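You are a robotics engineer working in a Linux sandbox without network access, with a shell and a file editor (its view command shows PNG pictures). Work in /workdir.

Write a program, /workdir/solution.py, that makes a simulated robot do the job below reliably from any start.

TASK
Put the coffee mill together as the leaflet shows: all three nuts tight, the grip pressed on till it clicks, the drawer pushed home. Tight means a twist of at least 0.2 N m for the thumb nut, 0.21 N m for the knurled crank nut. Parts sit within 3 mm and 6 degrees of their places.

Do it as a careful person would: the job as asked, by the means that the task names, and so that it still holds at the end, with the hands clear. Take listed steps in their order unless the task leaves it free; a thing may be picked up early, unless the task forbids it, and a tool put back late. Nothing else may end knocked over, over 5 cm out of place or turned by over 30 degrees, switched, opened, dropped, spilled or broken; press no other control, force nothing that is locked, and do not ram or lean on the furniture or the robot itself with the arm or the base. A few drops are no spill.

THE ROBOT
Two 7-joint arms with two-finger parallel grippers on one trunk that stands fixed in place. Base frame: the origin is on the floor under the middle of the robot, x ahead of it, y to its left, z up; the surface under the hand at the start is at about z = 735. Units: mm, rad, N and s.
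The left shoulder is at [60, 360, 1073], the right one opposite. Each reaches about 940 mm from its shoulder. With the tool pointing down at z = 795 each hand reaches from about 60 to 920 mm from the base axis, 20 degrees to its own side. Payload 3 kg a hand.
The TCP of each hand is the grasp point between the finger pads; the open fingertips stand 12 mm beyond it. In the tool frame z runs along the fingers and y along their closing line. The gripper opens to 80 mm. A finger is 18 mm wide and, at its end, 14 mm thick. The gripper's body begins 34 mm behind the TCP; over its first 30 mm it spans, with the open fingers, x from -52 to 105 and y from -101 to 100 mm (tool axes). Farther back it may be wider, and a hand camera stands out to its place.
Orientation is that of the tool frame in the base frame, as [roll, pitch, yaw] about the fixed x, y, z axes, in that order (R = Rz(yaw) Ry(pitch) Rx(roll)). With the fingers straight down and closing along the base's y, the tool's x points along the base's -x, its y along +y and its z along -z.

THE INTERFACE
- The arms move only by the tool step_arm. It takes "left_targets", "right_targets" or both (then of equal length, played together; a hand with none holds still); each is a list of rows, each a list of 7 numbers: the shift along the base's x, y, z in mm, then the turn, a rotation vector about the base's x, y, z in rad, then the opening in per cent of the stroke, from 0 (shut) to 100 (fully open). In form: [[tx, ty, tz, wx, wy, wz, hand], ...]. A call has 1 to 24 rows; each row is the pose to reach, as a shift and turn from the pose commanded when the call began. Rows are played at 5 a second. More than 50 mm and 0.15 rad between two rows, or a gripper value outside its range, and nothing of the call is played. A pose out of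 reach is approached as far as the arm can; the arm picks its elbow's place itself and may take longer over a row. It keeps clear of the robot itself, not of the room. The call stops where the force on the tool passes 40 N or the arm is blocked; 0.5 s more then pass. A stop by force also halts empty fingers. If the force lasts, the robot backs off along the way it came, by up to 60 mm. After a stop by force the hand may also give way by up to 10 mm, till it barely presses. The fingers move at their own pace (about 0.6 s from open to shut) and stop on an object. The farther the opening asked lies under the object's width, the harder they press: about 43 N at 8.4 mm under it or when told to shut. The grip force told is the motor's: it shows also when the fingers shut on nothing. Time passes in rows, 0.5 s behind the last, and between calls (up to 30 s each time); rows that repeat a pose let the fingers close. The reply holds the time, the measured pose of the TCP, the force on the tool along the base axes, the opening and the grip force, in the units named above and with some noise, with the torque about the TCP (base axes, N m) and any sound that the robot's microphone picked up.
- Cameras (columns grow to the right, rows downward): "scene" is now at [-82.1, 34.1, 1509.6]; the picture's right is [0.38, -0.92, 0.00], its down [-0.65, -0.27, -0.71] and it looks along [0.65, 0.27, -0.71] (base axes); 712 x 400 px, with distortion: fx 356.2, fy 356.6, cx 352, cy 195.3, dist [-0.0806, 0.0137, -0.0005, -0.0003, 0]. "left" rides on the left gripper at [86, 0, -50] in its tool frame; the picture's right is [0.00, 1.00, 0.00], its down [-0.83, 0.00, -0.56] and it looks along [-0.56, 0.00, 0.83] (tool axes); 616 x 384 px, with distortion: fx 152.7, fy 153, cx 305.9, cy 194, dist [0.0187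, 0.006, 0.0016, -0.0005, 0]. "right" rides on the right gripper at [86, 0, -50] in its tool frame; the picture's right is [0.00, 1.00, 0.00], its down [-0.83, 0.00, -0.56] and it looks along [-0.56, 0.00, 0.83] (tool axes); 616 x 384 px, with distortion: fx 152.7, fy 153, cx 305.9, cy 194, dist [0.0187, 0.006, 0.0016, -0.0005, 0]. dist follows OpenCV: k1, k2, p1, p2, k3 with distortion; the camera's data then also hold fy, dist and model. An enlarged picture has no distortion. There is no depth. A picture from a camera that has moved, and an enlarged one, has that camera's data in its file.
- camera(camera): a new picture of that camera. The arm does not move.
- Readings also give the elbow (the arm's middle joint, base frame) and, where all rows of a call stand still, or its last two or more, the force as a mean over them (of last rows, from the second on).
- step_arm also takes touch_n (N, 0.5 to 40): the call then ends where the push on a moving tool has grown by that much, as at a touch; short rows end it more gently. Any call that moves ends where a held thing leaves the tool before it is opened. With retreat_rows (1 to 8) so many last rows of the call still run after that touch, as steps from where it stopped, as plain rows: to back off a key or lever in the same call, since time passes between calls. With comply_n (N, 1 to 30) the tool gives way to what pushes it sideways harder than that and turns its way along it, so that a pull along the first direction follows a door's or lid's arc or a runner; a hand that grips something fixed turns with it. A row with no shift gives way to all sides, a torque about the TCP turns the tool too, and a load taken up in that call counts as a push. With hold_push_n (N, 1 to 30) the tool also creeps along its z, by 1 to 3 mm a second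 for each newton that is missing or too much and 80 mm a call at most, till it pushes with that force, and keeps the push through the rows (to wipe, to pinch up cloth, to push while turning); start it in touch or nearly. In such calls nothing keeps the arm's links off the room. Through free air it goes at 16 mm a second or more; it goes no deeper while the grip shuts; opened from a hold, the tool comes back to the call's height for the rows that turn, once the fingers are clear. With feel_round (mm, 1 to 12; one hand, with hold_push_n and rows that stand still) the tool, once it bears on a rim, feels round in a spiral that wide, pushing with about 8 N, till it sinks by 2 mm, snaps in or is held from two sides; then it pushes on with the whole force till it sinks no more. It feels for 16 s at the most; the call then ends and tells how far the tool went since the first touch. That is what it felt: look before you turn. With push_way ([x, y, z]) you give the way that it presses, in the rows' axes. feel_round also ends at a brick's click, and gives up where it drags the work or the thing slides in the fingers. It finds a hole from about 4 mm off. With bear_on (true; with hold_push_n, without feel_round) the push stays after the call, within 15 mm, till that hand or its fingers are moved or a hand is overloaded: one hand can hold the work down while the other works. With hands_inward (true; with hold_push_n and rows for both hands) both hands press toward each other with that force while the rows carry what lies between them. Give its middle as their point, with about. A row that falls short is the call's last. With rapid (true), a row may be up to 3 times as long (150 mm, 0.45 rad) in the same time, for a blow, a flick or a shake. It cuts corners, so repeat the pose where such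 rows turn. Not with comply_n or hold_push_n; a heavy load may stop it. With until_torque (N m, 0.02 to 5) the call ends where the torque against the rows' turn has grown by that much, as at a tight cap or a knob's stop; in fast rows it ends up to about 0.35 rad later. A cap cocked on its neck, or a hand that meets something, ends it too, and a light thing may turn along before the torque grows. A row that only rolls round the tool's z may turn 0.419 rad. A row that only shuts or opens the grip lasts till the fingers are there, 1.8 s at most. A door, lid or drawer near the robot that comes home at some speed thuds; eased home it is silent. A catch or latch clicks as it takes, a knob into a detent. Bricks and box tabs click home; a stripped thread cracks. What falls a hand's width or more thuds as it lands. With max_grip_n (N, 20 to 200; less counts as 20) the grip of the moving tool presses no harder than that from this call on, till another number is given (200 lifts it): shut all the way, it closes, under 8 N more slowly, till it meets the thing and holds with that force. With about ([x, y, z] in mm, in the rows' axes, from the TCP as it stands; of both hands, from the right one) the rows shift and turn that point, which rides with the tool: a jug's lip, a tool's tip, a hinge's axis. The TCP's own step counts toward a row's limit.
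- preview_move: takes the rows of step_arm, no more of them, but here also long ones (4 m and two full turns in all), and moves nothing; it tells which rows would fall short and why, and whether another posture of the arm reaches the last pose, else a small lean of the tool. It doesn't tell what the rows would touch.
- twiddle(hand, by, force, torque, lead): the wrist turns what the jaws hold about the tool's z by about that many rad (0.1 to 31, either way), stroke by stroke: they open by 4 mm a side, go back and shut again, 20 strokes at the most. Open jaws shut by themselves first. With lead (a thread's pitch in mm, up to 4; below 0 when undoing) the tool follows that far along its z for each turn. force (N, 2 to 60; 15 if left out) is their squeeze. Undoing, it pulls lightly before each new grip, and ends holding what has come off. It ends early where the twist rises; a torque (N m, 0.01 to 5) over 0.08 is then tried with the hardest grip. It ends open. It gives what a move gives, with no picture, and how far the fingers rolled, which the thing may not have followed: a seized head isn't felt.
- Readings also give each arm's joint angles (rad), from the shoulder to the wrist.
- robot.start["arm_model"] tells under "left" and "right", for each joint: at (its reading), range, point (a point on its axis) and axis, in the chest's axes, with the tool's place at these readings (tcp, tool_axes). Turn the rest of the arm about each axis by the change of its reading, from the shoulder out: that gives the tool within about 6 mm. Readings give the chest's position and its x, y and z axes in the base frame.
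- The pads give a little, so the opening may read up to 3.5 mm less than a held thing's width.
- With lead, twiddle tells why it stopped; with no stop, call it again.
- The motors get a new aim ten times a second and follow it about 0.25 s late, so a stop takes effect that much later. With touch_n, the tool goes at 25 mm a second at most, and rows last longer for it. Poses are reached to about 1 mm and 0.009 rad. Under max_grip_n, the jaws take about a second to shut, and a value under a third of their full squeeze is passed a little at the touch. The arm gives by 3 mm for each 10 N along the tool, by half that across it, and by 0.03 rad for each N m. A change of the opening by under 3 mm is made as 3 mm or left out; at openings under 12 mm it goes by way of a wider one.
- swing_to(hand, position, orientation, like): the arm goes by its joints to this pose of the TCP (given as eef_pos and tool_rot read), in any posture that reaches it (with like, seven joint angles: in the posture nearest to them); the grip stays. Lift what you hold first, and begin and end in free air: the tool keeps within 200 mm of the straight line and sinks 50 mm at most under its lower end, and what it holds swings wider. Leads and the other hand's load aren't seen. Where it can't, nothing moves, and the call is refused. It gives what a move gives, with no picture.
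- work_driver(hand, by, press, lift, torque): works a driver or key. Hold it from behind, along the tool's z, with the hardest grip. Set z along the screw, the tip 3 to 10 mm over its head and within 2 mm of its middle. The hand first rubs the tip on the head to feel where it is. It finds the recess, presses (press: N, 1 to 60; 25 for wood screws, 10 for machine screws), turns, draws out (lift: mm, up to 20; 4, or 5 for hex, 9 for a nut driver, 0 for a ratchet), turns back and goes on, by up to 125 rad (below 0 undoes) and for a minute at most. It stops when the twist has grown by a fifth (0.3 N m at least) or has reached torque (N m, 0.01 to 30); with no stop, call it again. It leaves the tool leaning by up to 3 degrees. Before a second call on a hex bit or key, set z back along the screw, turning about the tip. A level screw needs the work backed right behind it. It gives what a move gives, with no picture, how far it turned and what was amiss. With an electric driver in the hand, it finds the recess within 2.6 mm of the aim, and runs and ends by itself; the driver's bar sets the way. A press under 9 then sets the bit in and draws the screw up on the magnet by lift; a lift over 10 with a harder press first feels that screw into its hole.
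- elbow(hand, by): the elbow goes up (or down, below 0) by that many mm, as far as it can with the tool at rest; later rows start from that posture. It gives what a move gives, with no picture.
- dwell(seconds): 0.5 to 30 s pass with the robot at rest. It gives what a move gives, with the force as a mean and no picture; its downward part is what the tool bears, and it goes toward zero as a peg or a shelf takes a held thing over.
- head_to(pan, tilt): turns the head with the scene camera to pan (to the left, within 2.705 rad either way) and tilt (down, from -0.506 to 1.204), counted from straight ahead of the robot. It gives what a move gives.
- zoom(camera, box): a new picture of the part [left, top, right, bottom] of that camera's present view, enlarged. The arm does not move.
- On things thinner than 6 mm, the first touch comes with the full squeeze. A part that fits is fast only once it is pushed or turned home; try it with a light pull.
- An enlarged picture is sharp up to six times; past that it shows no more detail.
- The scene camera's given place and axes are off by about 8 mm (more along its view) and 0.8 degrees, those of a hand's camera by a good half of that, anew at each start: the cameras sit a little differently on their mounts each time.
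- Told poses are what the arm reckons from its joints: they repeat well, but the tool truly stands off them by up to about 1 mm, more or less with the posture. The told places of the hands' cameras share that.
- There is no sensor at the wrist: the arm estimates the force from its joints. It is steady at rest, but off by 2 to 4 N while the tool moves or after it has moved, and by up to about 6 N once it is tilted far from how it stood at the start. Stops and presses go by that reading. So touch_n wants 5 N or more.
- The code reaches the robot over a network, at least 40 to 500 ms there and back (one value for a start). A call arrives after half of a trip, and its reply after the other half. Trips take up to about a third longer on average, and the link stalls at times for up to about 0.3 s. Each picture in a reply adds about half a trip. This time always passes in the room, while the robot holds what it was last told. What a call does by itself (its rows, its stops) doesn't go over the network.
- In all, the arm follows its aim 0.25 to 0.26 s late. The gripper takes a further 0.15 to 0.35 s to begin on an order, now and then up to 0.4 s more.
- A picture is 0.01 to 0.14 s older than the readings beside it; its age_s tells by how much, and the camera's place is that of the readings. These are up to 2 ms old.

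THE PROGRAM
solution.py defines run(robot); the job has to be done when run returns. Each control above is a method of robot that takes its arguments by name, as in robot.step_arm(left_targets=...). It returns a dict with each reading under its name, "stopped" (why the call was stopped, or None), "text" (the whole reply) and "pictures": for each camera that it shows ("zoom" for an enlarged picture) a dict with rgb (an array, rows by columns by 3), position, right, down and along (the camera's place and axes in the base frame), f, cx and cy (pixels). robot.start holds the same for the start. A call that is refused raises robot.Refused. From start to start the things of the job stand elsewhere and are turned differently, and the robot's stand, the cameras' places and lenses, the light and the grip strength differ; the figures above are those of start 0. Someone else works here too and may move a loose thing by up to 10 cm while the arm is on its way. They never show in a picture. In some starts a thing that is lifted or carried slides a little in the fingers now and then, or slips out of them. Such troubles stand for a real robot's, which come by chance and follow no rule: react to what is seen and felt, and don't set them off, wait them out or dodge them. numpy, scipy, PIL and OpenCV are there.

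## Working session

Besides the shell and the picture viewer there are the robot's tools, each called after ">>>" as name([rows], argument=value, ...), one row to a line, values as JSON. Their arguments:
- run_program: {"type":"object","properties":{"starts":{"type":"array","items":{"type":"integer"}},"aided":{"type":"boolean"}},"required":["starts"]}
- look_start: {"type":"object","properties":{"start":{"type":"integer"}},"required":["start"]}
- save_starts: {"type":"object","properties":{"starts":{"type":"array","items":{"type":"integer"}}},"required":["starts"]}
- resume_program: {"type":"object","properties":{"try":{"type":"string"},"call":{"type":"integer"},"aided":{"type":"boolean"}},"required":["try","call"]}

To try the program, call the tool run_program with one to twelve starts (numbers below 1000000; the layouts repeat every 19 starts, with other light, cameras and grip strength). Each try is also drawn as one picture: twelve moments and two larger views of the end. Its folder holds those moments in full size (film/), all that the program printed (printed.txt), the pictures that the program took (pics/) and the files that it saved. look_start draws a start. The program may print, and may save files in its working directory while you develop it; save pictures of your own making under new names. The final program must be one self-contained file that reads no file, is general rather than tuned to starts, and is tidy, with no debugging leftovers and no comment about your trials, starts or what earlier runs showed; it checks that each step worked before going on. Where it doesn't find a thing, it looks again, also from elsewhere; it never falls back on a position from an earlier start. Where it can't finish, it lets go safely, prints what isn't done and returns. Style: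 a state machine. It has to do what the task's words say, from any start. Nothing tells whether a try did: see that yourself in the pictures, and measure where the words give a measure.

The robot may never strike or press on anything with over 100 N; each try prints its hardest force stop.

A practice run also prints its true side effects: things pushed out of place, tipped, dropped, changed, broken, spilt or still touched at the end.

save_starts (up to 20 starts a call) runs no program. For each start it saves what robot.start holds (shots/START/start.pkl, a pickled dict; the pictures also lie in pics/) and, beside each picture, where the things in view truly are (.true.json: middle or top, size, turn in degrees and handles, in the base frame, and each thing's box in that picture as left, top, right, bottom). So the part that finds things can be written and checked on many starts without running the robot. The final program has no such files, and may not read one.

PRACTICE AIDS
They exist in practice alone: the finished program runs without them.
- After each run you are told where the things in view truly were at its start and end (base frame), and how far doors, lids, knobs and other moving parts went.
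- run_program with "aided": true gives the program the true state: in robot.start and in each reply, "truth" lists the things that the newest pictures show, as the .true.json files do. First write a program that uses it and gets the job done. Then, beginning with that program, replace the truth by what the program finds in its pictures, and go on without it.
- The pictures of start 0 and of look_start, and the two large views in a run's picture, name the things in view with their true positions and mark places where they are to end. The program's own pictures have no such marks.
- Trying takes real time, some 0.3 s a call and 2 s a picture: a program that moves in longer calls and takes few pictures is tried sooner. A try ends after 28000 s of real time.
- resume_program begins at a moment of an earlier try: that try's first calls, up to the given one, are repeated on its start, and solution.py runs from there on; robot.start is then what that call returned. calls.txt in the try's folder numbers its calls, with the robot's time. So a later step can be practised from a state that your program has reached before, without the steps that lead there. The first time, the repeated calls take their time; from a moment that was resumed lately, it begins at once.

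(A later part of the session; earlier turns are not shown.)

```bash
cd /workdir && cat src/a_geom.py src/b_parts.py
```

```text
from functools import cached_property
from itertools import product
from typing import NamedTuple

import numpy as np
import cv2
from scipy.spatial import cKDTree
from scipy.spatial.transform import Rotation

PI = np.pi


# ---------------------------------------------------------------- poses

def rot(vector):
    return Rotation.from_rotvec(vector).as_matrix()


def rotvec(matrix):
    return Rotation.from_matrix(matrix).as_rotvec()


def pose(place=(0, 0, 0), turn=None):
    T = np.eye(4)
    T[:3, 3] = place
    if turn is not None:
        T[:3, :3] = turn
    return T


def flat(x=0.0, y=0.0, z=0.0, yaw=0.0):
    return pose((x, y, z), rot((0, 0, yaw)))


def nudge(change):
    return pose(change[:3], rot(change[3:]))


def inv(T):
    return pose(-T[:3, :3].T @ T[:3, 3], T[:3, :3].T)


def apply(T, points):
    return np.asarray(points) @ T[:3, :3].T + T[:3, 3]


def raised(T, height):
    return flat(z=height) @ T


def yaw_of(T):
    return np.arctan2(T[1, 0] - T[0, 1], T[0, 0] + T[1, 1])


def tilt_of(T):
    return np.arccos(np.clip(T[2, 2], -1, 1))


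def wrap(angle, period=2 * PI):
    return (angle + period / 2) % period - period / 2


def unit(v):
    return v / (np.linalg.norm(v, axis=-1, keepdims=True) + 1e-12)


DOWN = pose(turn=np.diag([-1.0, 1.0, -1.0]))


# ---------------------------------------------------------------- solids

def segment(a, b, gap):
    """Points along a straight edge, each with the edge's direction."""
    a, b = np.asarray(a, float), np.asarray(b, float)
    n = max(1, round(np.linalg.norm(b - a) / gap))
    along = (np.arange(n)[:, None] + 0.5) / n
    return np.hstack([a + along * (b - a), np.tile(unit(b - a), (n, 1))])


def carry(T, edges):
    return np.hstack([apply(T, edges[:, :3]), edges[:, 3:6] @ T[:3, :3].T])


class Box:
    """A box; a single number for an axis stands for plus and minus that."""

    def __init__(self, x, y, z):
        self.ends = np.array([(-a, a) if np.isscalar(a) else a for a in (x, y, z)], float).T

    def distance(self, P):
        d = np.maximum(self.ends[0] - P, P - self.ends[1])
        return np.maximum(np.maximum(d[..., 0], d[..., 1]), d[..., 2])

    def edges(self, eye, gap):
        found = []
        for k in range(3):
            for i, j in ((0, 0), (0, 1), (1, 0), (1, 1)):
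                ends = self.ends.copy()
                ends[:, k - 1], ends[:, k - 2] = ends[i, k - 1], ends[j, k - 2]
                found.append(segment(*ends, gap))
        return np.vstack(found)


class Turned:
    """A solid of revolution from (radius, height) corners; `smooth` lists the rounded ones."""

    def __init__(self, corners, smooth=()):
        self.r, self.z = np.array(corners, float).T
        self.smooth, wide = smooth, self.r.max()
        self.ends = np.array([(-wide, -wide, self.z[0]), (wide, wide, self.z[-1])])

    def distance(self, P):
        z = P[..., 2]
        radius = np.interp(z, self.z + 1e-6 * np.arange(len(self.z)), self.r)
        return np.maximum(np.hypot(P[..., 0], P[..., 1]) - radius,
                          np.maximum(self.z[0] - z, z - self.z[-1]))

    def edges(self, eye, gap):
        far, side = max(np.hypot(eye[0], eye[1]), 1e-6), np.arctan2(eye[1], eye[0])
        r, z = np.r_[0, self.r, 0], np.r_[self.z[0], self.z, self.z[-1]]
        outward, upward = np.diff(z), -np.diff(r)
        found = []
        for i in range(1, len(r) - 1):
            n = max(10, int(2 * PI * r[i] / gap))
            a = (np.arange(n) + 0.5) * 2 * PI / n
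            if i - 1 in self.smooth:
                facing = [outward[k] * (far * np.cos(a - side) - r[i]) + upward[k] * (eye[2] - z[i]) > 0
                          for k in (i - 1, i)]
                a = a[facing[0] != facing[1]]
            c, s = np.cos(a), np.sin(a)
            found.append(np.c_[r[i] * c, r[i] * s, z[i] + 0 * c, -s, c, 0 * c])
            graze = (r[i] - upward[i] * (eye[2] - z[i]) / outward[i]) / far if outward[i] > 0 else 1
            if abs(graze) < 1:
                for b in (side - np.arccos(graze), side + np.arccos(graze)):
                    found.append(segment(*[(r[j] * np.cos(b), r[j] * np.sin(b), z[j]) for j in (i, i + 1)], gap))
        return np.vstack(found)


class Placed:
    """A solid at a pose."""

    def __init__(self, solid, at):
        self.solid, self.at, self.back = solid, at, inv(at)
        points = apply(at, corners_of(solid))
        self.ends = np.array([points.min(0), points.max(0)])

    def distance(self, P):
        return self.solid.distance(apply(self.back, P))

    def edges(self, eye, gap):
        return carry(self.at, self.solid.edges(apply(self.back, eye), gap))


def corners_of(solid):
    return np.array(list(product(*solid.ends.T)))


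def rod(radius, bottom, top):
    return Turned([(radius, bottom), (radius, top)])


class Solid:
    """A union of pieces with holes cut into it."""

    def __init__(self, *pieces, holes=()):
        self.pieces, self.holes = pieces, holes
        corners = np.vstack([piece.ends for piece in pieces])
        self.ends = np.array([corners.min(0), corners.max(0)])

    def distance(self, P):
        d = np.min([piece.distance(P) for piece in self.pieces], 0)
        for hole in self.holes:
            d = np.maximum(d, -hole.distance(P))
        return d

    def edges(self, eye, gap):
        """The creases and outlines that lie on the solid's surface."""
        found = []
        ring = np.arange(8)[:, None] * PI / 4 + 0.1
        for piece in (*self.pieces, *self.holes):
            E = piece.edges(eye, gap)
            u = unit(np.cross(E[:, 3:], (0.3, 0.5, 0.8)))[:, None]
            v = np.cross(E[:, None, 3:], u)
            inside = (self.distance(E[:, None, :3] + 0.2 * (u * np.cos(ring) + v * np.sin(ring))) < 0).sum(1)
            flush = (inside == 4) & (isinstance(piece, Box) or piece in self.holes)
            found.append(E[(inside > 0) & (inside < 8) & ~flush])
        return np.vstack(found)

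    def hides(self, P, eye):
        """Which points lie behind the solid, seen from the eye."""
        steps = np.r_[np.arange(0.5, 6, 0.5), np.arange(6, 40, 1.2), np.arange(40, 190, 2.5)]
        rays = P[:, None] + unit(eye - P)[:, None] * steps[:, None]
        blocked = ((rays > self.ends[0]) & (rays < self.ends[1])).all(2)
        blocked[blocked] = self.distance(rays[blocked]) < -0.1
        return blocked.any(1)

    def outline(self, eye, gap):
        E = self.edges(eye, gap)
        return E[~self.hides(E[:, :3], eye)]

    @cached_property
    def skin(self):
        """Points all over the surface."""
        gap = max(4, np.ptp(self.ends, axis=0).max() / 40)
        P = np.stack(np.meshgrid(*[np.arange(low - 1, high + gap, gap) for low, high in self.ends.T]), -1).reshape(-1, 3)
        P = P[abs(self.distance(P)) < 0.6 * gap]
        for _ in range(3):
            slope = np.stack([self.distance(P + step) - self.distance(P - step) for step in 0.01 * np.eye(3)], -1)
            P = P - self.distance(P)[:, None] * unit(slope)
        return P[abs(self.distance(P)) < 0.5]


# ---------------------------------------------------------------- the mill's parts (mm, origin in the foot)

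FLOOR, WALL, DECK, SHOULDER, POST_X, CRANK_ARM, BLOCK = 12.7, 53.7, 80.5, 127.5, 60.0, 81.7, 14.0


class Card(Solid):
    """The leaflet: a tent card that is known by its rim and the lines of its printed grid."""

    SLOPE = np.array([0, 0.438, 0.899])

    def __init__(self):
        super().__init__(*[Box(212, (14 * k, 195 - 4.5 * k), (29 * k, 29 * k + 29)) for k in range(10)])

    def outline(self, eye, gap):
        lines = [((-201, v), (201, v)) for v in (10, 98, 184, 271)] + [((-210, 0), (210, 0))]
        lines += [((u, 10), (u, 271)) for u in (-210, -201, -100.5, 0, 100.5, 201, 210)]
        return np.vstack([segment(*[(u, 0, 0) + v * self.SLOPE for u, v in line], 2 * gap) for line in lines])


SHAPES = dict(
    case=Solid(
        Solid(Box(78.8, 64.8, (0, FLOOR)), Box(65.9, WALL, (FLOOR, 52.4)), Box(73.9, 57.8, (52.4, DECK)),
              *[Placed(Turned([(6.4, DECK), (6.4, SHOULDER), (3, SHOULDER), (3, 146.3), (2, 147.3)]), flat(x))
                for x in (-POST_X, POST_X)],
              holes=[Box(29.6, (-WALL, 41), (FLOOR, 52.4)), Box(28.5, 4.6, (66, DECK)),
                     Turned([(16.5, 52.4), (16.5, 66), (21.6, 66), (21.6, DECK)])]),
        Solid(Box(20, 8.4, (54, 62.3)), holes=[rod(4.6, 54, 62.3)])),
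    ring=Solid(rod(21, 0, 27), Box(27.6, 3.6, (0, 13)), holes=[Turned([(14.5, 0), (17.2, 27)])]),
    spindle=Solid(Turned([(4, -8), (4, 0), (13.3, 0), (7.1, 27), (6, 27), (6, 93.6)]),
                  Box(3.4, 3.4, (93.6, 105)), Turned([(3, 105), (3, 117.2), (2, 118.2)])),
    leaflet=Card(),
    block=Solid(Box(35, 35, (0, BLOCK))),
    hopper=Solid(Turned([(29.4, 0), (29.4, 2), (24.8, 2), (24.8, 14.7), (37.2, 24), (42.85, 33), (44.85, 45)], smooth=(4, 5)),
                 holes=[Turned([(21.8, 0), (21.8, 15.4), (33.7, 24), (40.1, 33), (42.9, 45)], smooth=(2, 3))]),
    bridge=Solid(Box(71, 10.8, (0, 10)), rod(9.8, 10, 10.4),
                 holes=[rod(6.5, 0, 10.4), *[Placed(rod(4.1, 0, 10), flat(x)) for x in (-POST_X, POST_X)]]),
    thumb=Solid(Turned([(7, 0), (7, 5), (13.25, 5), (13.25, 14), (12.3, 15)]), holes=[rod(3.3, 0, 15)]),
    crank=Solid(Box(11, 11, (0, 12)), Box((11, 90.5), 6.5, (0, 9)),
                Placed(Turned([(3.9, 9), (3.9, 26), (2.9, 27)]), flat(CRANK_ARM)), holes=[Box(4.3, 4.3, (0, 12))]),
    knurled=Solid(Turned([(14.6, 0), (14.6, 16), (13.7, 17.3), (7, 19.3), (1, 20)], smooth=(3, 4))),
    grip=Solid(Turned([(10.3, 0), (10.3, 8.4), (15.2, 17.6), (15.8, 24.6), (14.7, 29.6), (10.6, 33), (4, 34.3)],
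                      smooth=(1, 2, 3, 4, 5, 6))),
    drawer=Solid(Box(28.3, (0, 91.4), (0, 37.5)), Box(32.7, (-8.4, 0), (0.5, 38.6)),
                 Placed(Turned([(5, 8.4), (5, 15.6), (9.5, 19.5), (9.5, 26.4), (8, 28.6)]),
                        pose((0, 0, 20.6), rot((PI / 2, 0, 0)))),
                 holes=[Box(25.4, (3.1, 88), (2.6, 37.5))]))


def hand_shape(opening):
    """The gripper in its tool frame."""
    half = opening / 2
    fingers = [Box(width, sorted((side * (half + near), side * (half + far))), z)
               for side in (-1, 1)
               for width, near, far, z in ((9, 0, 14.5, (-5.5, 12)), (10, 7, 20, (-14, -5.5)),
                                           (10.5, 12, 26.5, (-24, -14)), (10.5, 8, 26.5, (-34, -24)))]
    return Solid(*fingers, Box(21, 102, (-60, -34)), Box(31, 104, (-105, -60)), Box((-52, -21), 16, (-80, -37)),
                 Box((68, 106), 15, (-78, -37)), Box((21, 70), 9, (-105, -62)), Box(46, 104, (-160, -98)))


def pad_edges(opening):
    """The crisp edges of both finger pads that the hand's camera sees."""
    x, top, mid, groove, deep = 8.8, -5.4, 3.38, 2.19, 1.57
    rim = [(x, 7, top), (x, 0, top), (groove, 0, top), (0, deep, top), (-groove, 0, top), (-x, 0, top), (-x, 7, top)]
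    lines = list(zip(rim, rim[1:])) + [
        ((x, deep, mid), (x, 0, mid + groove)), ((x, deep, mid), (x, 0, mid - groove)),
        ((6.89, 0.5, 11.3), (6.89, 8, 11.3)), ((-x, 0, top), (-x, 0, mid - groove)),
        ((x, 9.51, top + 1), (x, 9.51, 9)), ((x, 14.23, top + 1), (x, 14.23, 9))]
    found = []
    for side in (-1, 1):
        for line in lines:
            a, b = (np.array(line) + (0, opening / 2, 0)) * (1, side, 1)
            found.append(segment(a + 0.3 * unit(b - a), b - 0.3 * unit(b - a), 0.5))
    return np.vstack(found)
```

```bash
cd /workdir && cat src/c_see.py
```

```text
# ---------------------------------------------------------------- seeing

class View:
    """A picture with its camera's pose; `blinds` are (solid, pose) pairs that may hide things."""

    def __init__(self, picture, camera=None, blinds=()):
        self.f = np.array([picture["f"], picture.get("fy", picture["f"])])
        self.centre = np.array([picture["cx"], picture["cy"]])
        self.dist = np.array(picture.get("dist", np.zeros(5)), float)
        self.rgb = picture["rgb"]
        self.size = np.array(self.rgb.shape[1::-1])
        self.T = camera_pose(picture) if camera is None else camera
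        self.blinds = list(blinds)
        self.image = cv2.GaussianBlur(self.rgb.astype(np.float32), (0, 0), 0.7)
        self.fields = {}

    @property
    def matrix(self):
        return np.array([(self.f[0], 0, self.centre[0]), (0, self.f[1], self.centre[1]), (0, 0, 1)]) @ inv(self.T)[:3]

    def project(self, P):
        q = apply(self.matrix, P)
        return q[..., :2] / np.maximum(q[..., 2:], 1e-3)

    def scale(self, point):
        """Pixels for each mm at a point."""
        return self.f[0] / max(apply(inv(self.T), point)[2], 1.0)

    def inside(self, pixels, margin=3):
        return ((pixels > margin) & (pixels < self.size - 1 - margin)).all(-1)

    def across(self, edges):
        """Pixels of edge points and the unit normals there."""
        pixels = self.project(edges[:, :3])
        along = unit(self.project(edges[:, :3] + 0.1 * edges[:, 3:]) - pixels)
        return pixels, np.c_[along[:, 1], -along[:, 0]]

    def outline(self, shape, T, gap):
        eye = self.T[:3, 3]
        E = shape.outline(apply(inv(T), eye), gap)
        P = apply(T, E[:, :3])
        keep = self.inside(self.project(P))
        for solid, place in self.blinds:
            keep[keep] = ~solid.hides(apply(inv(place), P[keep]), apply(inv(place), eye))
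        return E[keep]

    def seek(self, pixels, normals, reach):
        """How far along its normal the best image edge lies from each pixel, and its contrast."""
        d = np.arange(-reach - 1, reach + 1.01, 0.5)
        along = np.c_[-normals[:, 1], normals[:, 0]]
        line = (pixels[:, None] + normals[:, None] * d[:, None])
        strip = np.mean([sample(self.image, line + k * along[:, None], cv2.INTER_CUBIC) for k in (-2, 0, 2)], 0)
        slope = np.linalg.norm(strip[:, 2:] - strip[:, :-2], axis=2)
        a, b, c = slope[:, :-2], slope[:, 1:-1], slope[:, 2:]
        peak = (b > a) & (b >= c) & (b > 3)
        offset = d[2:-2] + 0.25 * (a - c) / np.minimum(a - 2 * b + c, -1e-6) * peak
        best = (peak * b / (b + 15) * np.exp(-0.5 * (offset / (0.6 * reach)) ** 2)).argmax(1)
        each = np.arange(len(best))
        return offset[each, best], (b * peak)[each, best]

    def field(self, blur):
        blur = 2.0 ** (round(2 * np.log2(max(blur, 0.7))) / 2)
        if blur not in self.fields:
            self.fields[blur] = edge_field(self.rgb, blur)
        return self.fields[blur]


def edge_field(image, blur):
    """Edge strength (0 to 1) times the cosine and sine of twice the edge normal's angle."""
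    soft = cv2.GaussianBlur(image.astype(np.float32), (0, 0), max(0.7, blur / 2))
    gx, gy = (cv2.Sobel(soft, cv2.CV_32F, *d, scale=max(1, blur / 1.4) / 8) for d in ((1, 0), (0, 1)))
    xx, yy, xy = (gx * gx).sum(2), (gy * gy).sum(2), (gx * gy).sum(2)
    return cv2.GaussianBlur(np.dstack([xx - yy, 2 * xy]) / (xx + yy + 40)[..., None], (0, 0), blur / 2)


def doubled(normals):
    return np.c_[normals[:, 0] ** 2 - normals[:, 1] ** 2, 2 * normals[:, 0] * normals[:, 1]].astype(np.float32)


def camera_pose(picture):
    u, _, v = np.linalg.svd(np.array([picture["right"], picture["down"], picture["along"]]).T)
    return pose(picture["position"], u @ v)


def sample(image, pixels, how=cv2.INTER_LINEAR):
    pixels = pixels.astype(np.float32)
    return cv2.remap(image, pixels[..., 0], pixels[..., 1], how, borderMode=cv2.BORDER_CONSTANT)


def agreement(view, edges, shifts, blur):
    """For each shift of the edges, the sum of their agreement with the picture's edges."""
    seen = sample(view.field(blur), view.project(edges[None, :, :3] + shifts[:, None]))
    return np.einsum("spk,pk->s", seen, doubled(view.across(edges)[1]))


def snap(outline, T, views, spread, reaches, pivot=None):
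    """Moves pose T till the edges from outline(view, T) lie on the pictures' edges.

    `spread` is how far each of the six degrees of freedom may be off, about the frame `pivot`.
    Returns the pose and the share of the edge points that met an edge.
    """
    pivot = T if pivot is None else pivot
    start, back, x = T, inv(pivot), np.zeros(6)
    tiny = np.diag([1e-2] * 3 + [1e-4] * 3)
    prior = np.diag(np.asarray(spread, float) ** -2)

    def placed(change):
        return pivot @ nudge(change) @ back @ start

    for k, reach in enumerate(reaches):
        if k in (0, 2):
            outlines = [outline(view, placed(x)) for view in views]
        rows, gaps, weights = [], [], []
        for view, E in zip(views, outlines):
            if len(E):
                pixels, normals = view.across(carry(placed(x), E))
                offset, contrast = view.seek(pixels, normals, reach)
                rows.append(np.array([((view.project(apply(placed(x + d), E[:, :3])) - pixels) * normals).sum(1) / d.sum()
                                      for d in tiny]).T)
                gaps.append(offset)
                weights.append(contrast / (contrast + 8))
        if not rows:
            return start, 0.0
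        J, gap, weight = np.vstack(rows), np.concatenate(gaps), np.concatenate(weights)
        change = np.zeros(6)
        for soft in np.geomspace(reach, max(0.7, reach / 4), 8):
            w = weight / (1 + ((gap - J @ change) / soft) ** 2) ** 2 / 4
            change = np.linalg.solve(J.T @ (J * w[:, None]) + prior, J.T @ (w * gap) - prior @ x)
        x = x + change
    met = (abs(gap - J @ change) < 1.2) & (weight > 0.35)
    return placed(x), float(met.mean())


def refine(shape, T, views, spread, pivot=None, reaches=(8, 5, 4, 3, 2.5)):
    def outline(view, place):
        return view.outline(shape, place, max(0.5, 4.5 / view.scale(place[:3, 3])))
    return snap(outline, T, views, spread, reaches, pivot)


def search(shape, T, views, axes, span, grain, turns=(np.eye(4),)):
    """For each pose turn @ T its best shift by up to `span` along two axes; the best come first."""
    steps = np.arange(-span, span + grain / 2, grain)
    shifts = np.stack(np.meshgrid(steps, steps), -1).reshape(-1, 2) @ np.asarray(axes, float)
    found = []
    for turn in turns:
        place, total, count = turn @ T, np.zeros(len(shifts)), 0
        for view in views:
            E = carry(place, view.outline(shape, place, 2.5 * grain))
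            if len(E):
                total += agreement(view, E, shifts, grain * view.scale(place[:3, 3]))
                count += len(E)
        found.append((total.max() / (count + 5), pose(shifts[total.argmax()]) @ place))
    return [place for _, place in sorted(found, key=lambda pair: -pair[0])]


def best_fit(shape, starts, views, spread, pivot=None):
    return max((refine(shape, T, views, spread, pivot) for T in starts), key=lambda fit: fit[1])


def about(T, vector):
    """A turn by a rotation vector given in frame T, about its origin."""
    return T @ pose(turn=rot(vector)) @ inv(T)
```

```bash
cd /workdir && cat src/c_zfind.py src/d_arm.py src/e_plan.py src/f_parts.py
```

```text
# ---------------------------------------------------------------- finding things on the table

LEVELS = dict(leaflet=(0, 88), case=(DECK,), drawer=(37.5,), hopper=(45,), bridge=(10,), block=(BLOCK,),
              crank=(10,), ring=(27,), thumb=(BLOCK,), grip=(24.6,), knurled=(16,))
PERIODS = dict(leaflet=2 * PI, case=PI, drawer=2 * PI, bridge=PI, block=PI / 2, crank=2 * PI)
ON_TABLE = (5, 5, 0.5, 0.003, 0.003, 0.1)
XY = np.eye(3)[:2]


class Chart:
    """Pictures laid together on level planes over a rectangle of the table."""

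    CELL = 2.0

    def __init__(self, views, low, high, table):
        self.views, self.fields = views, {}
        self.cells = np.dstack(np.meshgrid(*[np.arange(a, b, self.CELL) for a, b in zip(low, high)], [table]))
        self.allowed = np.ones(self.cells.shape[:2], bool)

    def table_top(self):
        """The corners of the largest plain area, which is the table's top."""
        seen = np.any([view.inside(view.project(self.cells), 12) for view in self.views], 0)
        plain = (np.linalg.norm(self.field(0), axis=2) < 0.35) & seen
        _, labels, sizes, _ = cv2.connectedComponentsWithStats(cv2.erode(plain.astype(np.uint8), np.ones((5, 5))))
        return cv2.convexHull(self.cells[labels == 1 + sizes[1:, -1].argmax()][:, :2].astype(np.float32))[:, 0]

    def field(self, level):
        if level not in self.fields:
            size = 2 * np.array(self.cells.shape[1::-1])
            total, count = np.zeros((*size[::-1], 2), np.float32), np.full((*size[::-1], 1), 1e-3, np.float32)
            corner = self.cells[0, 0] + (-self.CELL / 4, -self.CELL / 4, level)
            plane = np.array([(self.CELL / 2, 0, 0, 0), (0, self.CELL / 2, 0, 0), (*corner, 1)]).T
            for view in self.views:
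                image = np.dstack([view.rgb, np.ones(view.rgb.shape[:2], np.uint8)])
                image = cv2.warpPerspective(image, view.matrix @ plane, size, flags=cv2.INTER_LINEAR | cv2.WARP_INVERSE_MAP)
                seen = cv2.erode(image[..., 3], np.ones((9, 9)))
                x, y, w, h = cv2.boundingRect(seen)
                part = np.s_[y:y + h, x:x + w]
                if w:
                    total[part] += edge_field(image[part][..., :3], 1.4) * seen[part][..., None]
                    count[part] += seen[part][..., None]
            self.fields[level] = cv2.resize(cv2.GaussianBlur(total / count, (0, 0), 1.2), size // 2, interpolation=cv2.INTER_AREA)
        return self.fields[level]

    def match(self, edges, level):
        """For each cell, how well the edges at one level of a part that stands there agree with the pictures."""
        edges = edges[abs(edges[:, 2] - level) < 2.3]
        spots = np.round(edges[:, :2] / self.CELL).astype(int)
        half = abs(spots).max(0)
        stencil = np.zeros((*(2 * half[::-1] + 1), 2), np.float32)
        np.add.at(stencil, tuple((spots + half).T[::-1]), -doubled(edges[:, 3:5]) / len(edges))
        return sum(cv2.filter2D(self.field(level)[..., k], -1, stencil[..., k], borderType=cv2.BORDER_CONSTANT) for k in (0, 1))

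    def guesses(self, kind, others, count):
        """The likeliest poses of a part, away from the other things."""
        shape = SHAPES[kind]
        edges = shape.outline(np.array([0, 0, 1e4]), 1.0)
        edges = edges[abs(edges[:, 5]) < 0.1]
        yaws = np.arange(0, PERIODS.get(kind, 1e-3), 3.6 / abs(shape.ends[:, :2]).max())
        best, turn = np.zeros((2, *self.allowed.shape))
        for yaw in yaws[np.sin(yaws) < -0.6] if kind == "leaflet" else yaws:
            score = np.prod([self.match(carry(flat(yaw=yaw), edges), level).clip(0) for level in LEVELS[kind]], 0)
            turn, best = np.where(score > best, yaw, turn), np.maximum(best, score)
        best[~self.allowed] = -1
        for other in others:
            footprint = Box(*other.shape.ends.T[:2], 1e4) if other.kind in PERIODS else rod(other.shape.ends[1, 0], -1e4, 1e4)
            best[footprint.distance(apply(inv(other.T), self.cells)) < 6] = -1
        found = []
        for _ in range(count):
            at = np.unravel_index(best.argmax(), best.shape)
            found.append(flat(*self.cells[at], turn[at]))
            best[np.linalg.norm(self.cells - self.cells[at], axis=2) < 6 + 0.6 * shape.ends[1, 0]] = -1
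        return found

    def find(self, kind, others, count=3):
        """Fits of a part at its likeliest places, as (score, pose), the best first."""
        shape, fits = SHAPES[kind], []
        for T in self.guesses(kind, others, count):
            corners = apply(T, [(x, y, 0) for x in shape.ends[:, 0] for y in shape.ends[:, 1]] + [(0, 0, 0)])
            views = [view for view in self.views if view.inside(view.project(corners)).any()]
            if kind == "leaflet":
                T = search(shape, T, views, T[:3, :2].T * [[1], [0.1]], 70, 3)[0]
            turns = [about(T, (0, 0, a)) for a in np.arange(0, PI, 0.13)] if kind == "ring" else [np.eye(4)]
            T, share = refine(shape, search(shape, T, views, XY, 3, 1, turns)[0], views, ON_TABLE, reaches=(4, 3, 2.5))
            fits.append((likeness(shape, T, views), T))
        return sorted(fits, key=lambda fit: -fit[0])


def likeness(shape, T, views, region=None):
    """The mean agreement of a part's outline, or of what lies in a region of it, with the pictures' edges."""
    total, count = 0, 10
    for view in views:
        E = view.outline(shape, T, 2.0)
        E = E if region is None else E[region.distance(E[:, :3]) < 0]
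        if len(E):
            total, count = total + agreement(view, carry(T, E), np.zeros((1, 3)), 1)[0], count + len(E)
    return total / count


def inside_by(corners, P):
    """How far points lie inside a convex polygon."""
    along = unit(np.roll(corners, -1, 0) - corners)
    inward = np.c_[-along[:, 1], along[:, 0]]
    inward *= np.sign(((corners.mean(0) - corners) * inward).sum(1))[:, None]
    return (P[..., :2] @ inward.T - (corners * inward).sum(1)).min(-1)


# ---------------------------------------------------------------- the arms

UPPER_ARM, FOREARM, WRIST_BACK, WRIST_ASIDE = 326.6, 392.8, 207.0, 88.0
TWIST_MIDDLE, TWIST_RANGE = -0.785, 2.86


class Trouble(Exception):
    """A step did not go as meant."""


def square_to(v, axis):
    return v - (v @ axis) * axis


class Arm:
    def __init__(self, job, side):
        self.job, self.side = job, side
        self.sign = 1 if side == "left" else -1
        start = job.robot.start
        self.lens = View(start["pictures"][side])
        self.shoulder = start["chest position"] + np.array(start["arm_model"][side]["point"][0]) @ start["chest axes"]
        self.mount = inv(self.T) @ self.lens.T
        self.rest = flat(380, self.sign * 440, 1100) @ DOWN
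        self.opening = self.width
        self.load = None

    def read(self, name):
        return self.job.reading[f"{self.side}_{name}"]

    @property
    def T(self):
        return pose(self.read("eef_pos"), Rotation.from_euler("xyz", self.read("tool_rot")).as_matrix())

    @property
    def width(self):
        return self.read("grip_width")

    @property
    def force(self):
        return np.array(self.read("wrist_force"))

    def posture(self, T):
        """Elbow, wrist, spare reach, forearm roll and wrist twist (from mid-range) with the elbow up."""
        z, knuckle = T[:3, 2], apply(T, (0, 0, -WRIST_BACK))
        level = unit((knuckle - self.shoulder) * (1, 1, 0))
        hinge = np.cross((0, 0, 1), level)
        out = ahead = unit(np.cross(z, hinge))
        for _ in range(5):
            wrist = knuckle - WRIST_ASIDE * out
            far = np.linalg.norm(wrist - self.shoulder)
            hinge = unit(np.cross((0, 0, 1), wrist - self.shoulder))
            rise = np.arccos(np.clip((UPPER_ARM ** 2 + far ** 2 - FOREARM ** 2) / (2 * UPPER_ARM * far), -1, 1))
            elbow = self.shoulder + rot(-rise * hinge) @ (wrist - self.shoulder) * UPPER_ARM / far
            found = unit(square_to(rot(0.212 * hinge) @ (wrist - elbow), z))
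            out = unit(out + found * np.sign(found @ ahead))
        roll = np.arccos(np.clip(np.cross(out, z) @ hinge, -1, 1))
        twist = wrap(self.sign * np.arctan2(-out @ T[:3, 1], -out @ T[:3, 0]) - TWIST_MIDDLE)
        return elbow, wrist, UPPER_ARM + FOREARM - far, roll, twist

    def bearing(self, T):
        return np.arctan2(T[1, 3] - self.shoulder[1], T[0, 3] - self.shoulder[0])

    def between(self, A, B, pace=45.0, swing=0.14):
        """Poses from A to B that turn the way the wrist can go."""
        yaws = [yaw_of(T @ DOWN) for T in (A, B)]
        leans = [rotvec((flat(yaw=-yaw) @ T @ DOWN)[:3, :3]) for yaw, T in zip(yaws, (A, B))]
        turn = wrap(yaws[1] - yaws[0])
        if abs(turn) > 0.2:
            wanted = self.sign * (self.posture(B)[4] - self.posture(A)[4]) + wrap(self.bearing(B) - self.bearing(A))
            turn += 2 * PI * round((wanted - turn) / (2 * PI))
        angle = abs(turn) + np.linalg.norm(leans[1] - leans[0])
        n = max(1, int(np.ceil(max(np.linalg.norm(B[:3, 3] - A[:3, 3]) / pace, angle / swing))))
        return [flat(*(A[:3, 3] + s * (B[:3, 3] - A[:3, 3])), yaws[0] + s * turn)
                @ pose(turn=rot(leans[0] + s * (leans[1] - leans[0]))) @ DOWN for s in np.arange(1, n + 1) / n]

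    def rows(self, poses, origin):
        return [[float(v) for v in (*(T[:3, 3] - origin[:3, 3]), *rotvec(T[:3, :3] @ origin[:3, :3].T),
                                    np.clip(self.opening / 0.8, 0, 100))] for T in poses]

    def play(self, poses, **options):
        """Runs through the poses; returns why it stopped early, or None."""
        origin = self.T
        for k in range(0, len(poses), 20):
            part = poses[k:k + 20]
            stop = self.job.call("step_arm", **{f"{self.side}_targets": self.rows(part, origin)}, **options)["stopped"]
            if stop:
                return stop
            origin = part[-1]
        return None

    def go(self, *goals, pace=45.0, swing=0.14, rest=0, **options):
        poses = [self.T]
        for goal in goals:
            poses += self.between(poses[-1], goal, pace, swing)
        return self.play(poses[1:] + poses[-1:] * rest, **options)

    def off(self, goal):
        """How far the tool is from a pose, with a degree counted as two mm."""
        error = inv(goal) @ self.T
        return max(np.linalg.norm(error[:3, 3]), 115 * np.linalg.norm(rotvec(error[:3, :3])))

    def move(self, *goals, within=3.0, **options):
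        """A move through free air that has to arrive."""
        stop = self.go(*goals, **options)
        for _ in range(3):
            if stop or not within < self.off(goals[-1]) < 15:
                break
            stop = self.go(goals[-1])
        if stop or self.off(goals[-1]) > max(within, 3):
            raise Trouble(f"the {self.side} arm did not arrive ({stop or 'it fell short'})")

    def jaws(self, opening, **options):
        self.opening = opening
        self.play([self.T], **options)

    def zoom(self, middle, size):
        """An enlarged picture round a pixel; `size` is its share of the whole view."""
        half = self.lens.size / 2 * np.clip(size, 1 / 6, 0.99)
        middle = np.clip(middle, half + 0.01, self.lens.size - half - 0.01)
        shot = self.job.call("zoom", camera=self.side, box=[float(v) for v in (*(middle - half), *(middle + half))])
        return View(shot["pictures"]["zoom"], self.T @ self.mount, [(Solid(*hand_shape(self.width).pieces[:9]), self.T)])

    def picture(self, point, radius):
        """An enlarged picture of what lies within a radius of a point."""
        q = apply(inv(self.T @ self.mount), point)
        ray = q[:2] / q[2]
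        k1, k2 = self.lens.dist[:2]
        middle = ray * (1 + k1 * (ray @ ray) + k2 * (ray @ ray) ** 2) * self.lens.f + self.lens.centre
        return self.zoom(middle, self.lens.f[1] * radius * np.hypot(1, ray[1]) / q[2] / (self.lens.size[1] / 2))

    def calibrate(self):
        """Finds where the camera truly sits, from the look of the open finger pads."""
        pads = pad_edges(self.width - 0.15)

        def outline(view, T):
            return pads[view.inside(view.project(apply(T, pads[:, :3])))]

        for radius, span in ((30, 18), (19, 6)):
            views = [self.picture(apply(self.T, (0, side * (self.width / 2 + 5), 0)), radius) for side in (-1, 1)]
            for view in views:
                view.T = self.mount
            steps = np.linspace(-span, span, 25)
            shifts = np.stack(np.meshgrid(steps, steps, steps), -1).reshape(-1, 3)
            scores = sum(agreement(view, outline(view, np.eye(4))[::3], shifts, 6) for view in views)
            T, share = snap(outline, pose(shifts[scores.argmax()]), views, [3] * 3 + [0.008] * 3, (10, 7, 5, 3, 2.5, 2.5))
            if share > 0.6:
                self.mount = inv(T) @ self.mount
        return share > 0.6


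# ---------------------------------------------------------------- room for the hand

def to_segment(P, a, b):
    along = np.clip((P - a) @ (b - a) / ((b - a) @ (b - a)), 0, 1)
    return np.linalg.norm(P - a - along[:, None] * (b - a), axis=1)


def gaps(arm, T, opening, cloud, table, load=None):
    """The least distance from each piece of the hand, the arm and its load to the points and the table."""
    elbow, wrist = arm.posture(T)[:2]
    pieces = hand_shape(opening).pieces
    local = apply(inv(T), cloud)
    near = local[(abs(local - (25, 0, -75)) < (115, 135, 120)).all(1)]
    found = [piece.distance(near).min(initial=50) for piece in pieces]
    found += [T[2, 3] - table + min((piece.ends * T[2, :3]).min(0).sum() for piece in pieces)]
    high = cloud[cloud[:, 2] > min(wrist[2], T[2, 3] + 100) - 90]
    for a, b in ((apply(T, (0, 0, -170)), apply(T, (0, 0, -230))), (apply(T, (0, 0, -WRIST_BACK)), wrist), (wrist, elbow)):
        found.append(to_segment(high, a, b).min(initial=200) - 62)
    if load is not None:
        found.append(Box(*SHAPES[load.kind].ends.T).distance(apply(inv(load.held), local)).min(initial=50))
    return np.array(found)


def strain(arm, T):
    """How awkward a pose is for the arm; infinite when it is out of reach."""
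    _, _, spare, roll, twist = arm.posture(T)
    if spare < 6 or abs(twist) > TWIST_RANGE - 0.15 - 0.25 * roll or roll > 1.25 or spare > 490:
        return np.inf
    return (max(0, 50 - spare) / 22) ** 2 + (twist / 2.6) ** 4 + (roll / 0.9) ** 2


def trouble_at(arm, T, opening, cloud, table, least, rises=(0, 45, 100)):
    """The cost of coming down to a pose: strain and tight places."""
    cost = max(strain(arm, raised(T, rise)) for rise in (0, rises[-1]))
    if np.isfinite(cost):
        room = np.min([gaps(arm, raised(T, rise), opening, cloud, table) for rise in rises], 0)
        if np.delete(room, -4).min() < least or room[-4] < 0.5:
            return np.inf
        cost += (np.maximum(0, 1 - room / 14) ** 2).sum() * 3
    return cost


def route(arm, goal, cloud, table):
    """Waypoints to a pose: up, across at the lowest height that is clear, and down."""
    start = arm.T
    for height in np.arange(max(start[2, 3], goal[2, 3]), table + 420, 20):
        A, B = raised(start, height - start[2, 3]), raised(goal, height - goal[2, 3])
        room = [gaps(arm, T, max(arm.opening, arm.width), cloud, table, arm.load).min()
                for T in [A] + arm.between(A, B, 20, 0.15)]
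        if min(room) >= min(22, max(6, min(room[0], room[-1]) - 1)):
            return [A, B, goal]
    raise Trouble("no clear way for the arm")


# ---------------------------------------------------------------- how each part is handled

def hold(x=0.0, y=0.0, z=0.0, yaw=0.0, pitch=0.0, roll=0.0):
    """A pose of the hand in a part's frame; the camera looks along `yaw`, and `pitch` lifts it."""
    return flat(x, y, z, yaw) @ pose(turn=rot((roll, 0, 0)) @ rot((0, pitch, 0))) @ DOWN


class Grasp(NamedTuple):
    T: np.ndarray
    width: float


class Handling(NamedTuple):
    grasps: list    # those with which the part can be fitted
    carries: list   # further ones, only to move it on the table
    turns: tuple    # the yaws at which it fits its seat
    rise: float     # this far over its seat it is clear of the mill
    drop: float     # this far over its seat it is guided, and may be let go


ROUND = np.arange(24) * PI / 12
ALONG, ACROSS = (0, PI), (-PI / 2, PI / 2)
PITCHES = (0, -0.45, 0.45, 0.8)


def grasps(width, places, yaws, pitches=(0,)):
    return [Grasp(hold(*place, yaw, pitch), width) for place, yaw, pitch in product(places, yaws, pitches)]


HANDLING = dict(
    ring=Handling(grasps(42, [(0, 0, 21)], ROUND[abs(np.cos(ROUND)) > 0.7]),
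                  grasps(42, [(0, 0, 27)], ROUND, PITCHES), ALONG, 19, 8),
    spindle=Handling(grasps(11.5, [(0, 0, 90)], ROUND), [], ROUND[::6], 44, 1.5),
    hopper=Handling([Grasp(flat(yaw=yaw) @ hold(0, side * 42.6, 44.5, 0, 0.5, -side * 0.35), 4.5)
                     for yaw in ROUND for side in (-1, 1)], [], ROUND, 105, 4),
    bridge=Handling(grasps(21.4, [(37, 0, 14)], [0]) + grasps(21.4, [(-37, 0, 14)], [PI]),
                    grasps(21.4, [(x, 0, 15) for x in (-37, 0, 37)], ALONG, PITCHES), ALONG, 59, 3),
    thumb=Handling(grasps(26.3, [(0, 0, 16)], ROUND), grasps(26.3, [(0, 0, 16)], ROUND, PITCHES[1:]), ROUND, 15, 7.5),
    crank=Handling(grasps(22, [(0, 0, 14.5)], ALONG),
                   grasps(22, [(0, 0, 15)], ALONG, PITCHES[1:]) + grasps(13, [(x, 0, 15) for x in (30, 60)], ALONG, PITCHES)
                   + grasps(7, [(CRANK_ARM, 0, 26)], ROUND[::2], PITCHES), (0,), 29, 2.5),
    knurled=Handling(grasps(29.2, [(0, 0, 16)], ROUND), grasps(29.2, [(0, 0, 16)], ROUND, PITCHES[1:]), ROUND, 18, 10),
    grip=Handling(grasps(31.4, [(0, 0, 26)], ROUND, PITCHES[:3]), grasps(31.4, [(0, 0, 24)], ROUND, PITCHES[3:]), ROUND, 23, 14),
    drawer=Handling(grasps(56.6, [(0, 12, 30)], [PI / 2], (-0.2, -0.35)) + grasps(56.6, [(0, 12, 30)], [-PI / 2], (0.55, 0.65, 0.8)),
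                    grasps(56.6, [(0, 12, 30), (0, 35, 30)], ACROSS, PITCHES)
                    + grasps(3, [(-26.8, 30, 33), (26.8, 30, 33)], ACROSS, PITCHES[:3])
                    + grasps(3.4, [(0, 89.7, 33)], ALONG, PITCHES[:3]), (0,), 0, 0))

# The leaflet's steps in their order: each part's name, what it sits on, and where.
STEPS = dict(ring=("case", flat(z=66.5)),
             spindle=("case", flat(z=62)),
             hopper=("case", flat(z=DECK)),
             bridge=("case", flat(z=SHOULDER)),
             thumb1=("case", flat(-POST_X, 0, SHOULDER + 10)),
             thumb2=("case", flat(POST_X, 0, SHOULDER + 10)),
             crank=("spindle", flat(z=93.6)),
             knurled=("spindle", flat(z=105.6)),
             grip=("crank", flat(CRANK_ARM, 0, 9)),
             drawer=("case", flat(0, -WALL, FLOOR)))
DRAWER_CLEAR, DRAWER_HELD = 108.0, 58.0
KNOB = (0, -28.6, 20.6)


class Thing:
    def __init__(self, name, T):
        self.name, self.kind, self.T = name, name.rstrip("12"), T
        self.shape, self.handling = SHAPES[self.kind], HANDLING.get(self.kind)
        self.held = self.bias = self.width = None
        self.on_mill, self.done = name == "case", False
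```

```bash
cd /workdir && cat src/g_job.py
```

```text
# ---------------------------------------------------------------- the job

IN_HAND = (3, 0.3, 3, 0.02, 0.1, 0.02)


class Lost(Trouble):
    """A thing is not where it was thought to be."""


class Plan(NamedTuple):
    cost: float
    arm: Arm = None
    grasp: Grasp = None
    goal: np.ndarray = None     # the seat, in the frame of what the part sits on, or a place on the table
    direct: bool = True


class Job:
    def __init__(self, robot):
        self.robot, self.reading = robot, robot.start
        self.arms = [Arm(self, "left"), Arm(self, "right")]
        self.things = {}

    def call(self, name, **arguments):
        reply = getattr(self.robot, name)(**arguments)
        if "left_eef_pos" in reply:
            self.reading = reply
        return reply

    def cloud(self, *without):
        return np.vstack([apply(thing.T, thing.shape.skin) for thing in self.things.values()
                          if thing not in without and thing.held is None])

    def base(self, part):
        return self.things[STEPS[part.name][0]]

    def travel(self, arm, goal, **options):
        for other in self.arms:
            if other is not arm and other.off(other.rest) > 30:
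                other.move(*route(other, other.rest, self.cloud(), self.table))
        arm.move(*route(arm, goal, self.cloud(), self.table), **options)

    # ------------------------------------------------------------ planning

    def make_plan(self, part):
        """The best way to fit a part, or else to set it down where it can be taken up better."""
        cloud, how, known = self.cloud(part), part.handling, {}

        def cost(arm, T, grasp, wider=15, least=3.0, rises=(0, 45, 100)):
            T, opening = T @ grasp.T, grasp.width + wider
            key = (arm.side, opening, (np.round(T, 2) + 0.0).tobytes())
            if key not in known:
                known[key] = trouble_at(arm, T, opening, cloud, self.table, least, rises) + tilt_of(T @ DOWN)
            return known[key]

        def arrival(arm, grasp, seat):
            T = self.base(part).T @ seat
            if part.kind == "drawer":
                return (cost(arm, T @ flat(y=-DRAWER_CLEAR), grasp)
                        + cost(arm, T @ flat(y=-DRAWER_HELD), grasp, rises=(0, 45)))
            return cost(arm, raised(T, how.drop), grasp, 8, 0.2)

        def finish(T):
            return best_of(plan._replace(cost=plan.cost + cost(plan.arm, T, plan.grasp)) for plan in endings)

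        seats = [STEPS[part.name][1] @ flat(yaw=turn) for turn in how.turns]
        endings = [best_of(Plan(arrival(arm, grasp, seat), arm, grasp, seat) for seat in seats)
                   for arm in self.arms for grasp in how.grasps]
        endings = [plan for plan in endings if plan.arm]
        best = finish(part.T)
        if best.cost < 9 or not endings or part.kind == "spindle":
            return best
        takes = [Plan(cost(arm, part.T, grasp) + 3 * (grasp.width < 10), arm, grasp)
                 for arm in self.arms for grasp in how.grasps + how.carries]
        takes = sorted((plan for plan in takes if np.isfinite(plan.cost)), key=lambda plan: plan.cost)[:6]
        relay = Plan(np.inf)
        for spot, yaw in product(self.free_spots(part, cloud), ROUND[::2]):
            T = flat(*spot, self.table, yaw) @ flat(*-part.shape.ends.mean(0)[:2])
            then = finish(T).cost
            if then < min(relay.cost, best.cost - 3):
                relay = best_of([relay] + [Plan(take.cost + cost(take.arm, T, take.grasp) + then, take.arm, take.grasp, T, False)
                                           for take in takes])
        return relay if relay.arm else best

    def free_spots(self, part, cloud, count=5):
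        """Roomy places on the table that lie handy for both arms."""
        (x0, y0), (x1, y1) = self.top.min(0), self.top.max(0)
        spots = np.stack(np.meshgrid(np.arange(x0, x1, 15), np.arange(y0, y1, 15)), -1).reshape(-1, 2)
        radius = np.linalg.norm(np.ptp(part.shape.ends[:, :2], axis=0)) / 2
        room = cKDTree(cloud[:, :2]).query(spots)[0] - radius
        tall = cKDTree(cloud[cloud[:, 2] > self.table + 40, :2]).query(spots)[0]
        edge = inside_by(self.top, spots) - radius
        far = np.max([np.linalg.norm(spots - arm.shoulder[:2], axis=1) for arm in self.arms], 0)
        score = np.minimum(room, 50) + np.minimum(tall, 130) / 2 + np.minimum(edge, 70) - np.maximum(far, 690) / 3
        score[(room < 15) | (edge < 15)] = -np.inf
        while count and np.isfinite(score.max()):
            spot, count = spots[score.argmax()], count - 1
            score[np.linalg.norm(spots - spot, axis=1) < 80] = -np.inf
            yield spot

    # ------------------------------------------------------------ close looks

    def view(self, arm, thing, point, radius):
        """A close picture round a point, with all that may hide the thing."""
        view = arm.picture(point, radius)
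        if arm.load:
            arm.load.T = arm.T @ arm.load.held
        view.blinds += [(other.shape, other.T) for other in self.things.values()
                        if other is not thing and np.linalg.norm(other.T[:2, 3] - point[:2]) < 220]
        return view

    def portrait(self, arm, thing, T):
        ends = thing.shape.ends
        return self.view(arm, thing, apply(T, ends.mean(0)), np.linalg.norm(ends[1] - ends[0]) * 0.36 + 8)

    def locate(self, arm, thing, earlier=()):
        view = self.portrait(arm, thing, thing.T)
        start = search(thing.shape, thing.T, [view], XY, 4 if earlier else 12, 1)
        T, share = best_fit(thing.shape, start, [view], ON_TABLE)
        if share < 0.45:
            raise Lost(f"the {thing.kind} is not in its place")
        if earlier and np.linalg.norm((T - thing.T)[:3, 3]) < 1.5:
            T, share = refine(thing.shape, T, [*earlier, view], ON_TABLE, reaches=(4, 3, 2.5))
        thing.T = T
        return view

    def check_load(self, arm):
        """Measures how the load now lies in the fingers."""
        part = arm.load
        if abs(arm.width - part.width) > 2.5:
            raise Lost(f"the {part.kind} has left the fingers")
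        T = arm.T @ part.held @ part.bias
        view = self.portrait(arm, part, T)
        pivot = arm.T @ pose((0, 0, 5))
        pinched = part.kind == "hopper"
        spread = (3, 0.6, 3, 0.1, 0.1, 0.1) if pinched else IN_HAND
        found, share = refine(part.shape, T, [view], spread, pivot)
        if share < 0.75:
            others = (-0.1, 0, 0.1) if pinched else (0,)
            turns = [about(pivot, (a, b, c)) for a in others for b in np.arange(-4, 5) * 0.06 for c in others]
            starts = search(part.shape, T, [view], arm.T[:3, [0, 2]].T, 8, 1, turns)[:3]
            found, share = best_fit(part.shape, [found] + starts, [view], spread, pivot)
        if share < 0.42:
            raise Lost(f"the {part.kind} is not to be seen in the fingers")
        slip = inv(T) @ found
        if np.linalg.norm(slip[:3, 3]) > 0.5 or tilt_of(slip) > 0.012 or abs(yaw_of(slip)) > 0.012:
            part.held = inv(arm.T) @ found @ inv(part.bias)
        part.T = arm.T @ part.held

    def sight_mill(self, arm, point):
        """Measures where the mill now stands, from what is seen of it round a point."""
        case, mounted = self.things["case"], [thing for thing in self.things.values() if thing.on_mill]
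        shape = Solid(*[Placed(thing.shape, inv(case.T) @ thing.T) for thing in mounted])
        view = self.view(arm, case, point, 62)
        view.blinds = [blind for blind in view.blinds if not any(blind[1] is thing.T for thing in mounted)]
        spread = (2, 2, 0.15, 0.001, 0.001, 0.03)
        T, share = refine(shape, case.T, [view], spread)
        if share < 0.65:
            starts = search(shape, case.T, [view], XY, 12, 1.5, [about(case.T, (0, 0, a * 0.04)) for a in range(-3, 4)])
            T, share = best_fit(shape, [T] + starts[:2], [view], spread)
        change = T @ inv(case.T)
        for thing in mounted:
            thing.T = change @ thing.T

    def sight_seat(self, arm, part):
        base = self.base(part)
        point = (base.T @ STEPS[part.name][1])[:3, 3]
        self.sight_mill(arm, point + (0, 0, 12))
        if base.kind != "case":
            view = self.view(arm, base, point + (0, 0, 12), 25)
            T, share = refine(base.shape, base.T, [view], (1, 1, 0.1, 0.001, 0.001, 0.03))
            if share > 0.5:
                base.T = T

    # ------------------------------------------------------------ handling

    def pick(self, arm, part, grasp):
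        grasp, width = grasp
        arm.opening = width + 15
        clear = part.shape.ends[1, 2] + 18 - grasp[2, 3]
        self.travel(arm, raised(part.T @ grasp, clear + 60))
        high = self.locate(arm, part)
        arm.move(raised(part.T @ grasp, clear))
        self.locate(arm, part, [high])
        if arm.go(part.T @ grasp, pace=5, touch_n=9):
            raise Lost(f"the hand met something on its way to the {part.kind}")
        arm.jaws(0)
        if abs(arm.width - width) > 2.5:
            raise Lost(f"the {part.kind} is not between the fingers")
        part.held, part.bias, part.width, arm.load = inv(arm.T) @ part.T, np.eye(4), arm.width, part
        if part.kind != "hopper":
            view = self.portrait(arm, part, part.T)
            T, _ = refine(part.shape, part.T, [view], (1, 1, 0.03, 0.01, 0.01, 0.05))
            free, _ = refine(part.shape, T, [view], IN_HAND, pivot=arm.T)
            part.held, part.bias = inv(arm.T) @ T, inv(T) @ free
        arm.move(raised(arm.T, 30), pace=10)
        self.check_load(arm)

    def release(self, arm, wider=9):
        part = arm.load
        part.T = arm.T @ part.held
        arm.jaws(arm.width + wider)
        part.held = arm.load = None

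    def set_down(self, arm, T):
        part = arm.load
        self.travel(arm, raised(T @ inv(part.held), 25))
        self.check_load(arm)
        arm.move(raised(T @ inv(part.held), 10))
        arm.go(raised(T @ inv(part.held), -1.5), pace=2, touch_n=6)
        self.release(arm, 14)
        part.T = flat(*part.T[:2, 3], self.table, yaw_of(part.T))
        arm.move(raised(arm.T, 60), pace=15)

    def lower(self, arm, seat):
        """Lowers the load onto its seat, feeling round where it catches."""
        part = arm.load
        base, rise, drop = self.base(part), part.handling.rise, part.handling.drop

        def left():
            return (inv(base.T @ seat) @ arm.T @ part.held)[2, 3]

        self.travel(arm, raised(base.T @ seat @ inv(part.held), rise + 1))
        for _ in range(4):
            self.check_load(arm)
            self.sight_seat(arm, part)
            arm.move(raised(base.T @ seat @ inv(part.held), rise))
            for _ in range(3):
                arm.go(raised(arm.T, drop - 3 - left()), pace=1.6, touch_n=6)
                caught = left()
                note("down", inv(base.T @ seat) @ arm.T @ part.held)
                if caught < drop:
                    break
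                arm.play([arm.T] * 4, hold_push_n=5, feel_round=2)
                note("felt", inv(base.T @ seat) @ arm.T @ part.held)
                if left() < drop or caught - left() < 1.5:
                    break
            self.check_load(arm)
            note("seen", inv(base.T @ seat) @ arm.T @ part.held)
            if left() < drop and tilt_of(part.T) < 0.08:
                return
            rise = min(part.handling.rise, left() + 8)
            arm.move(raised(arm.T, rise - left()), pace=5)
        raise Trouble(f"the {part.kind} does not go onto its seat")

    def slide_in(self, arm, seat):
        """Sets the drawer's back end into the case's opening and slides it part of the way in."""
        part, case = arm.load, self.things["case"]

        def out(far, high=1.0):
            return case.T @ seat @ flat(0, -far, high) @ inv(part.held)

        self.travel(arm, out(DRAWER_CLEAR, 4))
        for _ in range(4):
            self.check_load(arm)
            self.sight_mill(arm, apply(case.T @ seat, (0, 0, 35)))
            arm.move(out(97, 2.5), out(95))
            arm.go(out(DRAWER_HELD), pace=3, touch_n=6)
            note("slid", inv(case.T @ seat) @ arm.T @ part.held)
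            self.check_load(arm)
            self.sight_mill(arm, apply(case.T @ seat, (0, 0, 35)))
            note("seen", inv(case.T @ seat) @ arm.T @ part.held)
            if (inv(case.T @ seat) @ part.T)[1, 3] > -DRAWER_HELD - 10:
                return
            arm.move(out(100), pace=5)
        raise Trouble("the drawer does not go into the case")

    def pushing_pose(self, arm, home):
        """The pose, in the drawer's frame, in which the shut fingertips best push on its knob."""
        cloud, found = self.cloud(self.things["drawer"]), []
        for yaw, lean in product(ROUND[abs(np.sin(ROUND)) > 0.6], (0.3, 0.45, 0.6, 0.75, 0.9)):
            T = pose(turn=rot((lean, 0, 0))) @ hold(yaw=yaw)
            tips = apply(T, corners_of(Box(8.5, 12, (0, 11.5))))
            T = pose(KNOB - tips[tips[:, 1] > tips[:, 1].max() - 1].mean(0)) @ T
            found.append(Plan(2 * abs(np.cos(yaw)) + trouble_at(arm, home @ T, 0, cloud, self.table, 3, (0,))
                              + trouble_at(arm, home @ flat(y=-DRAWER_HELD - 20) @ T, 0, cloud, self.table, 3), arm, goal=T))
        return best_of(found).goal


def best_of(plans):
    return min([Plan(np.inf), *plans], key=lambda plan: plan.cost)
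```

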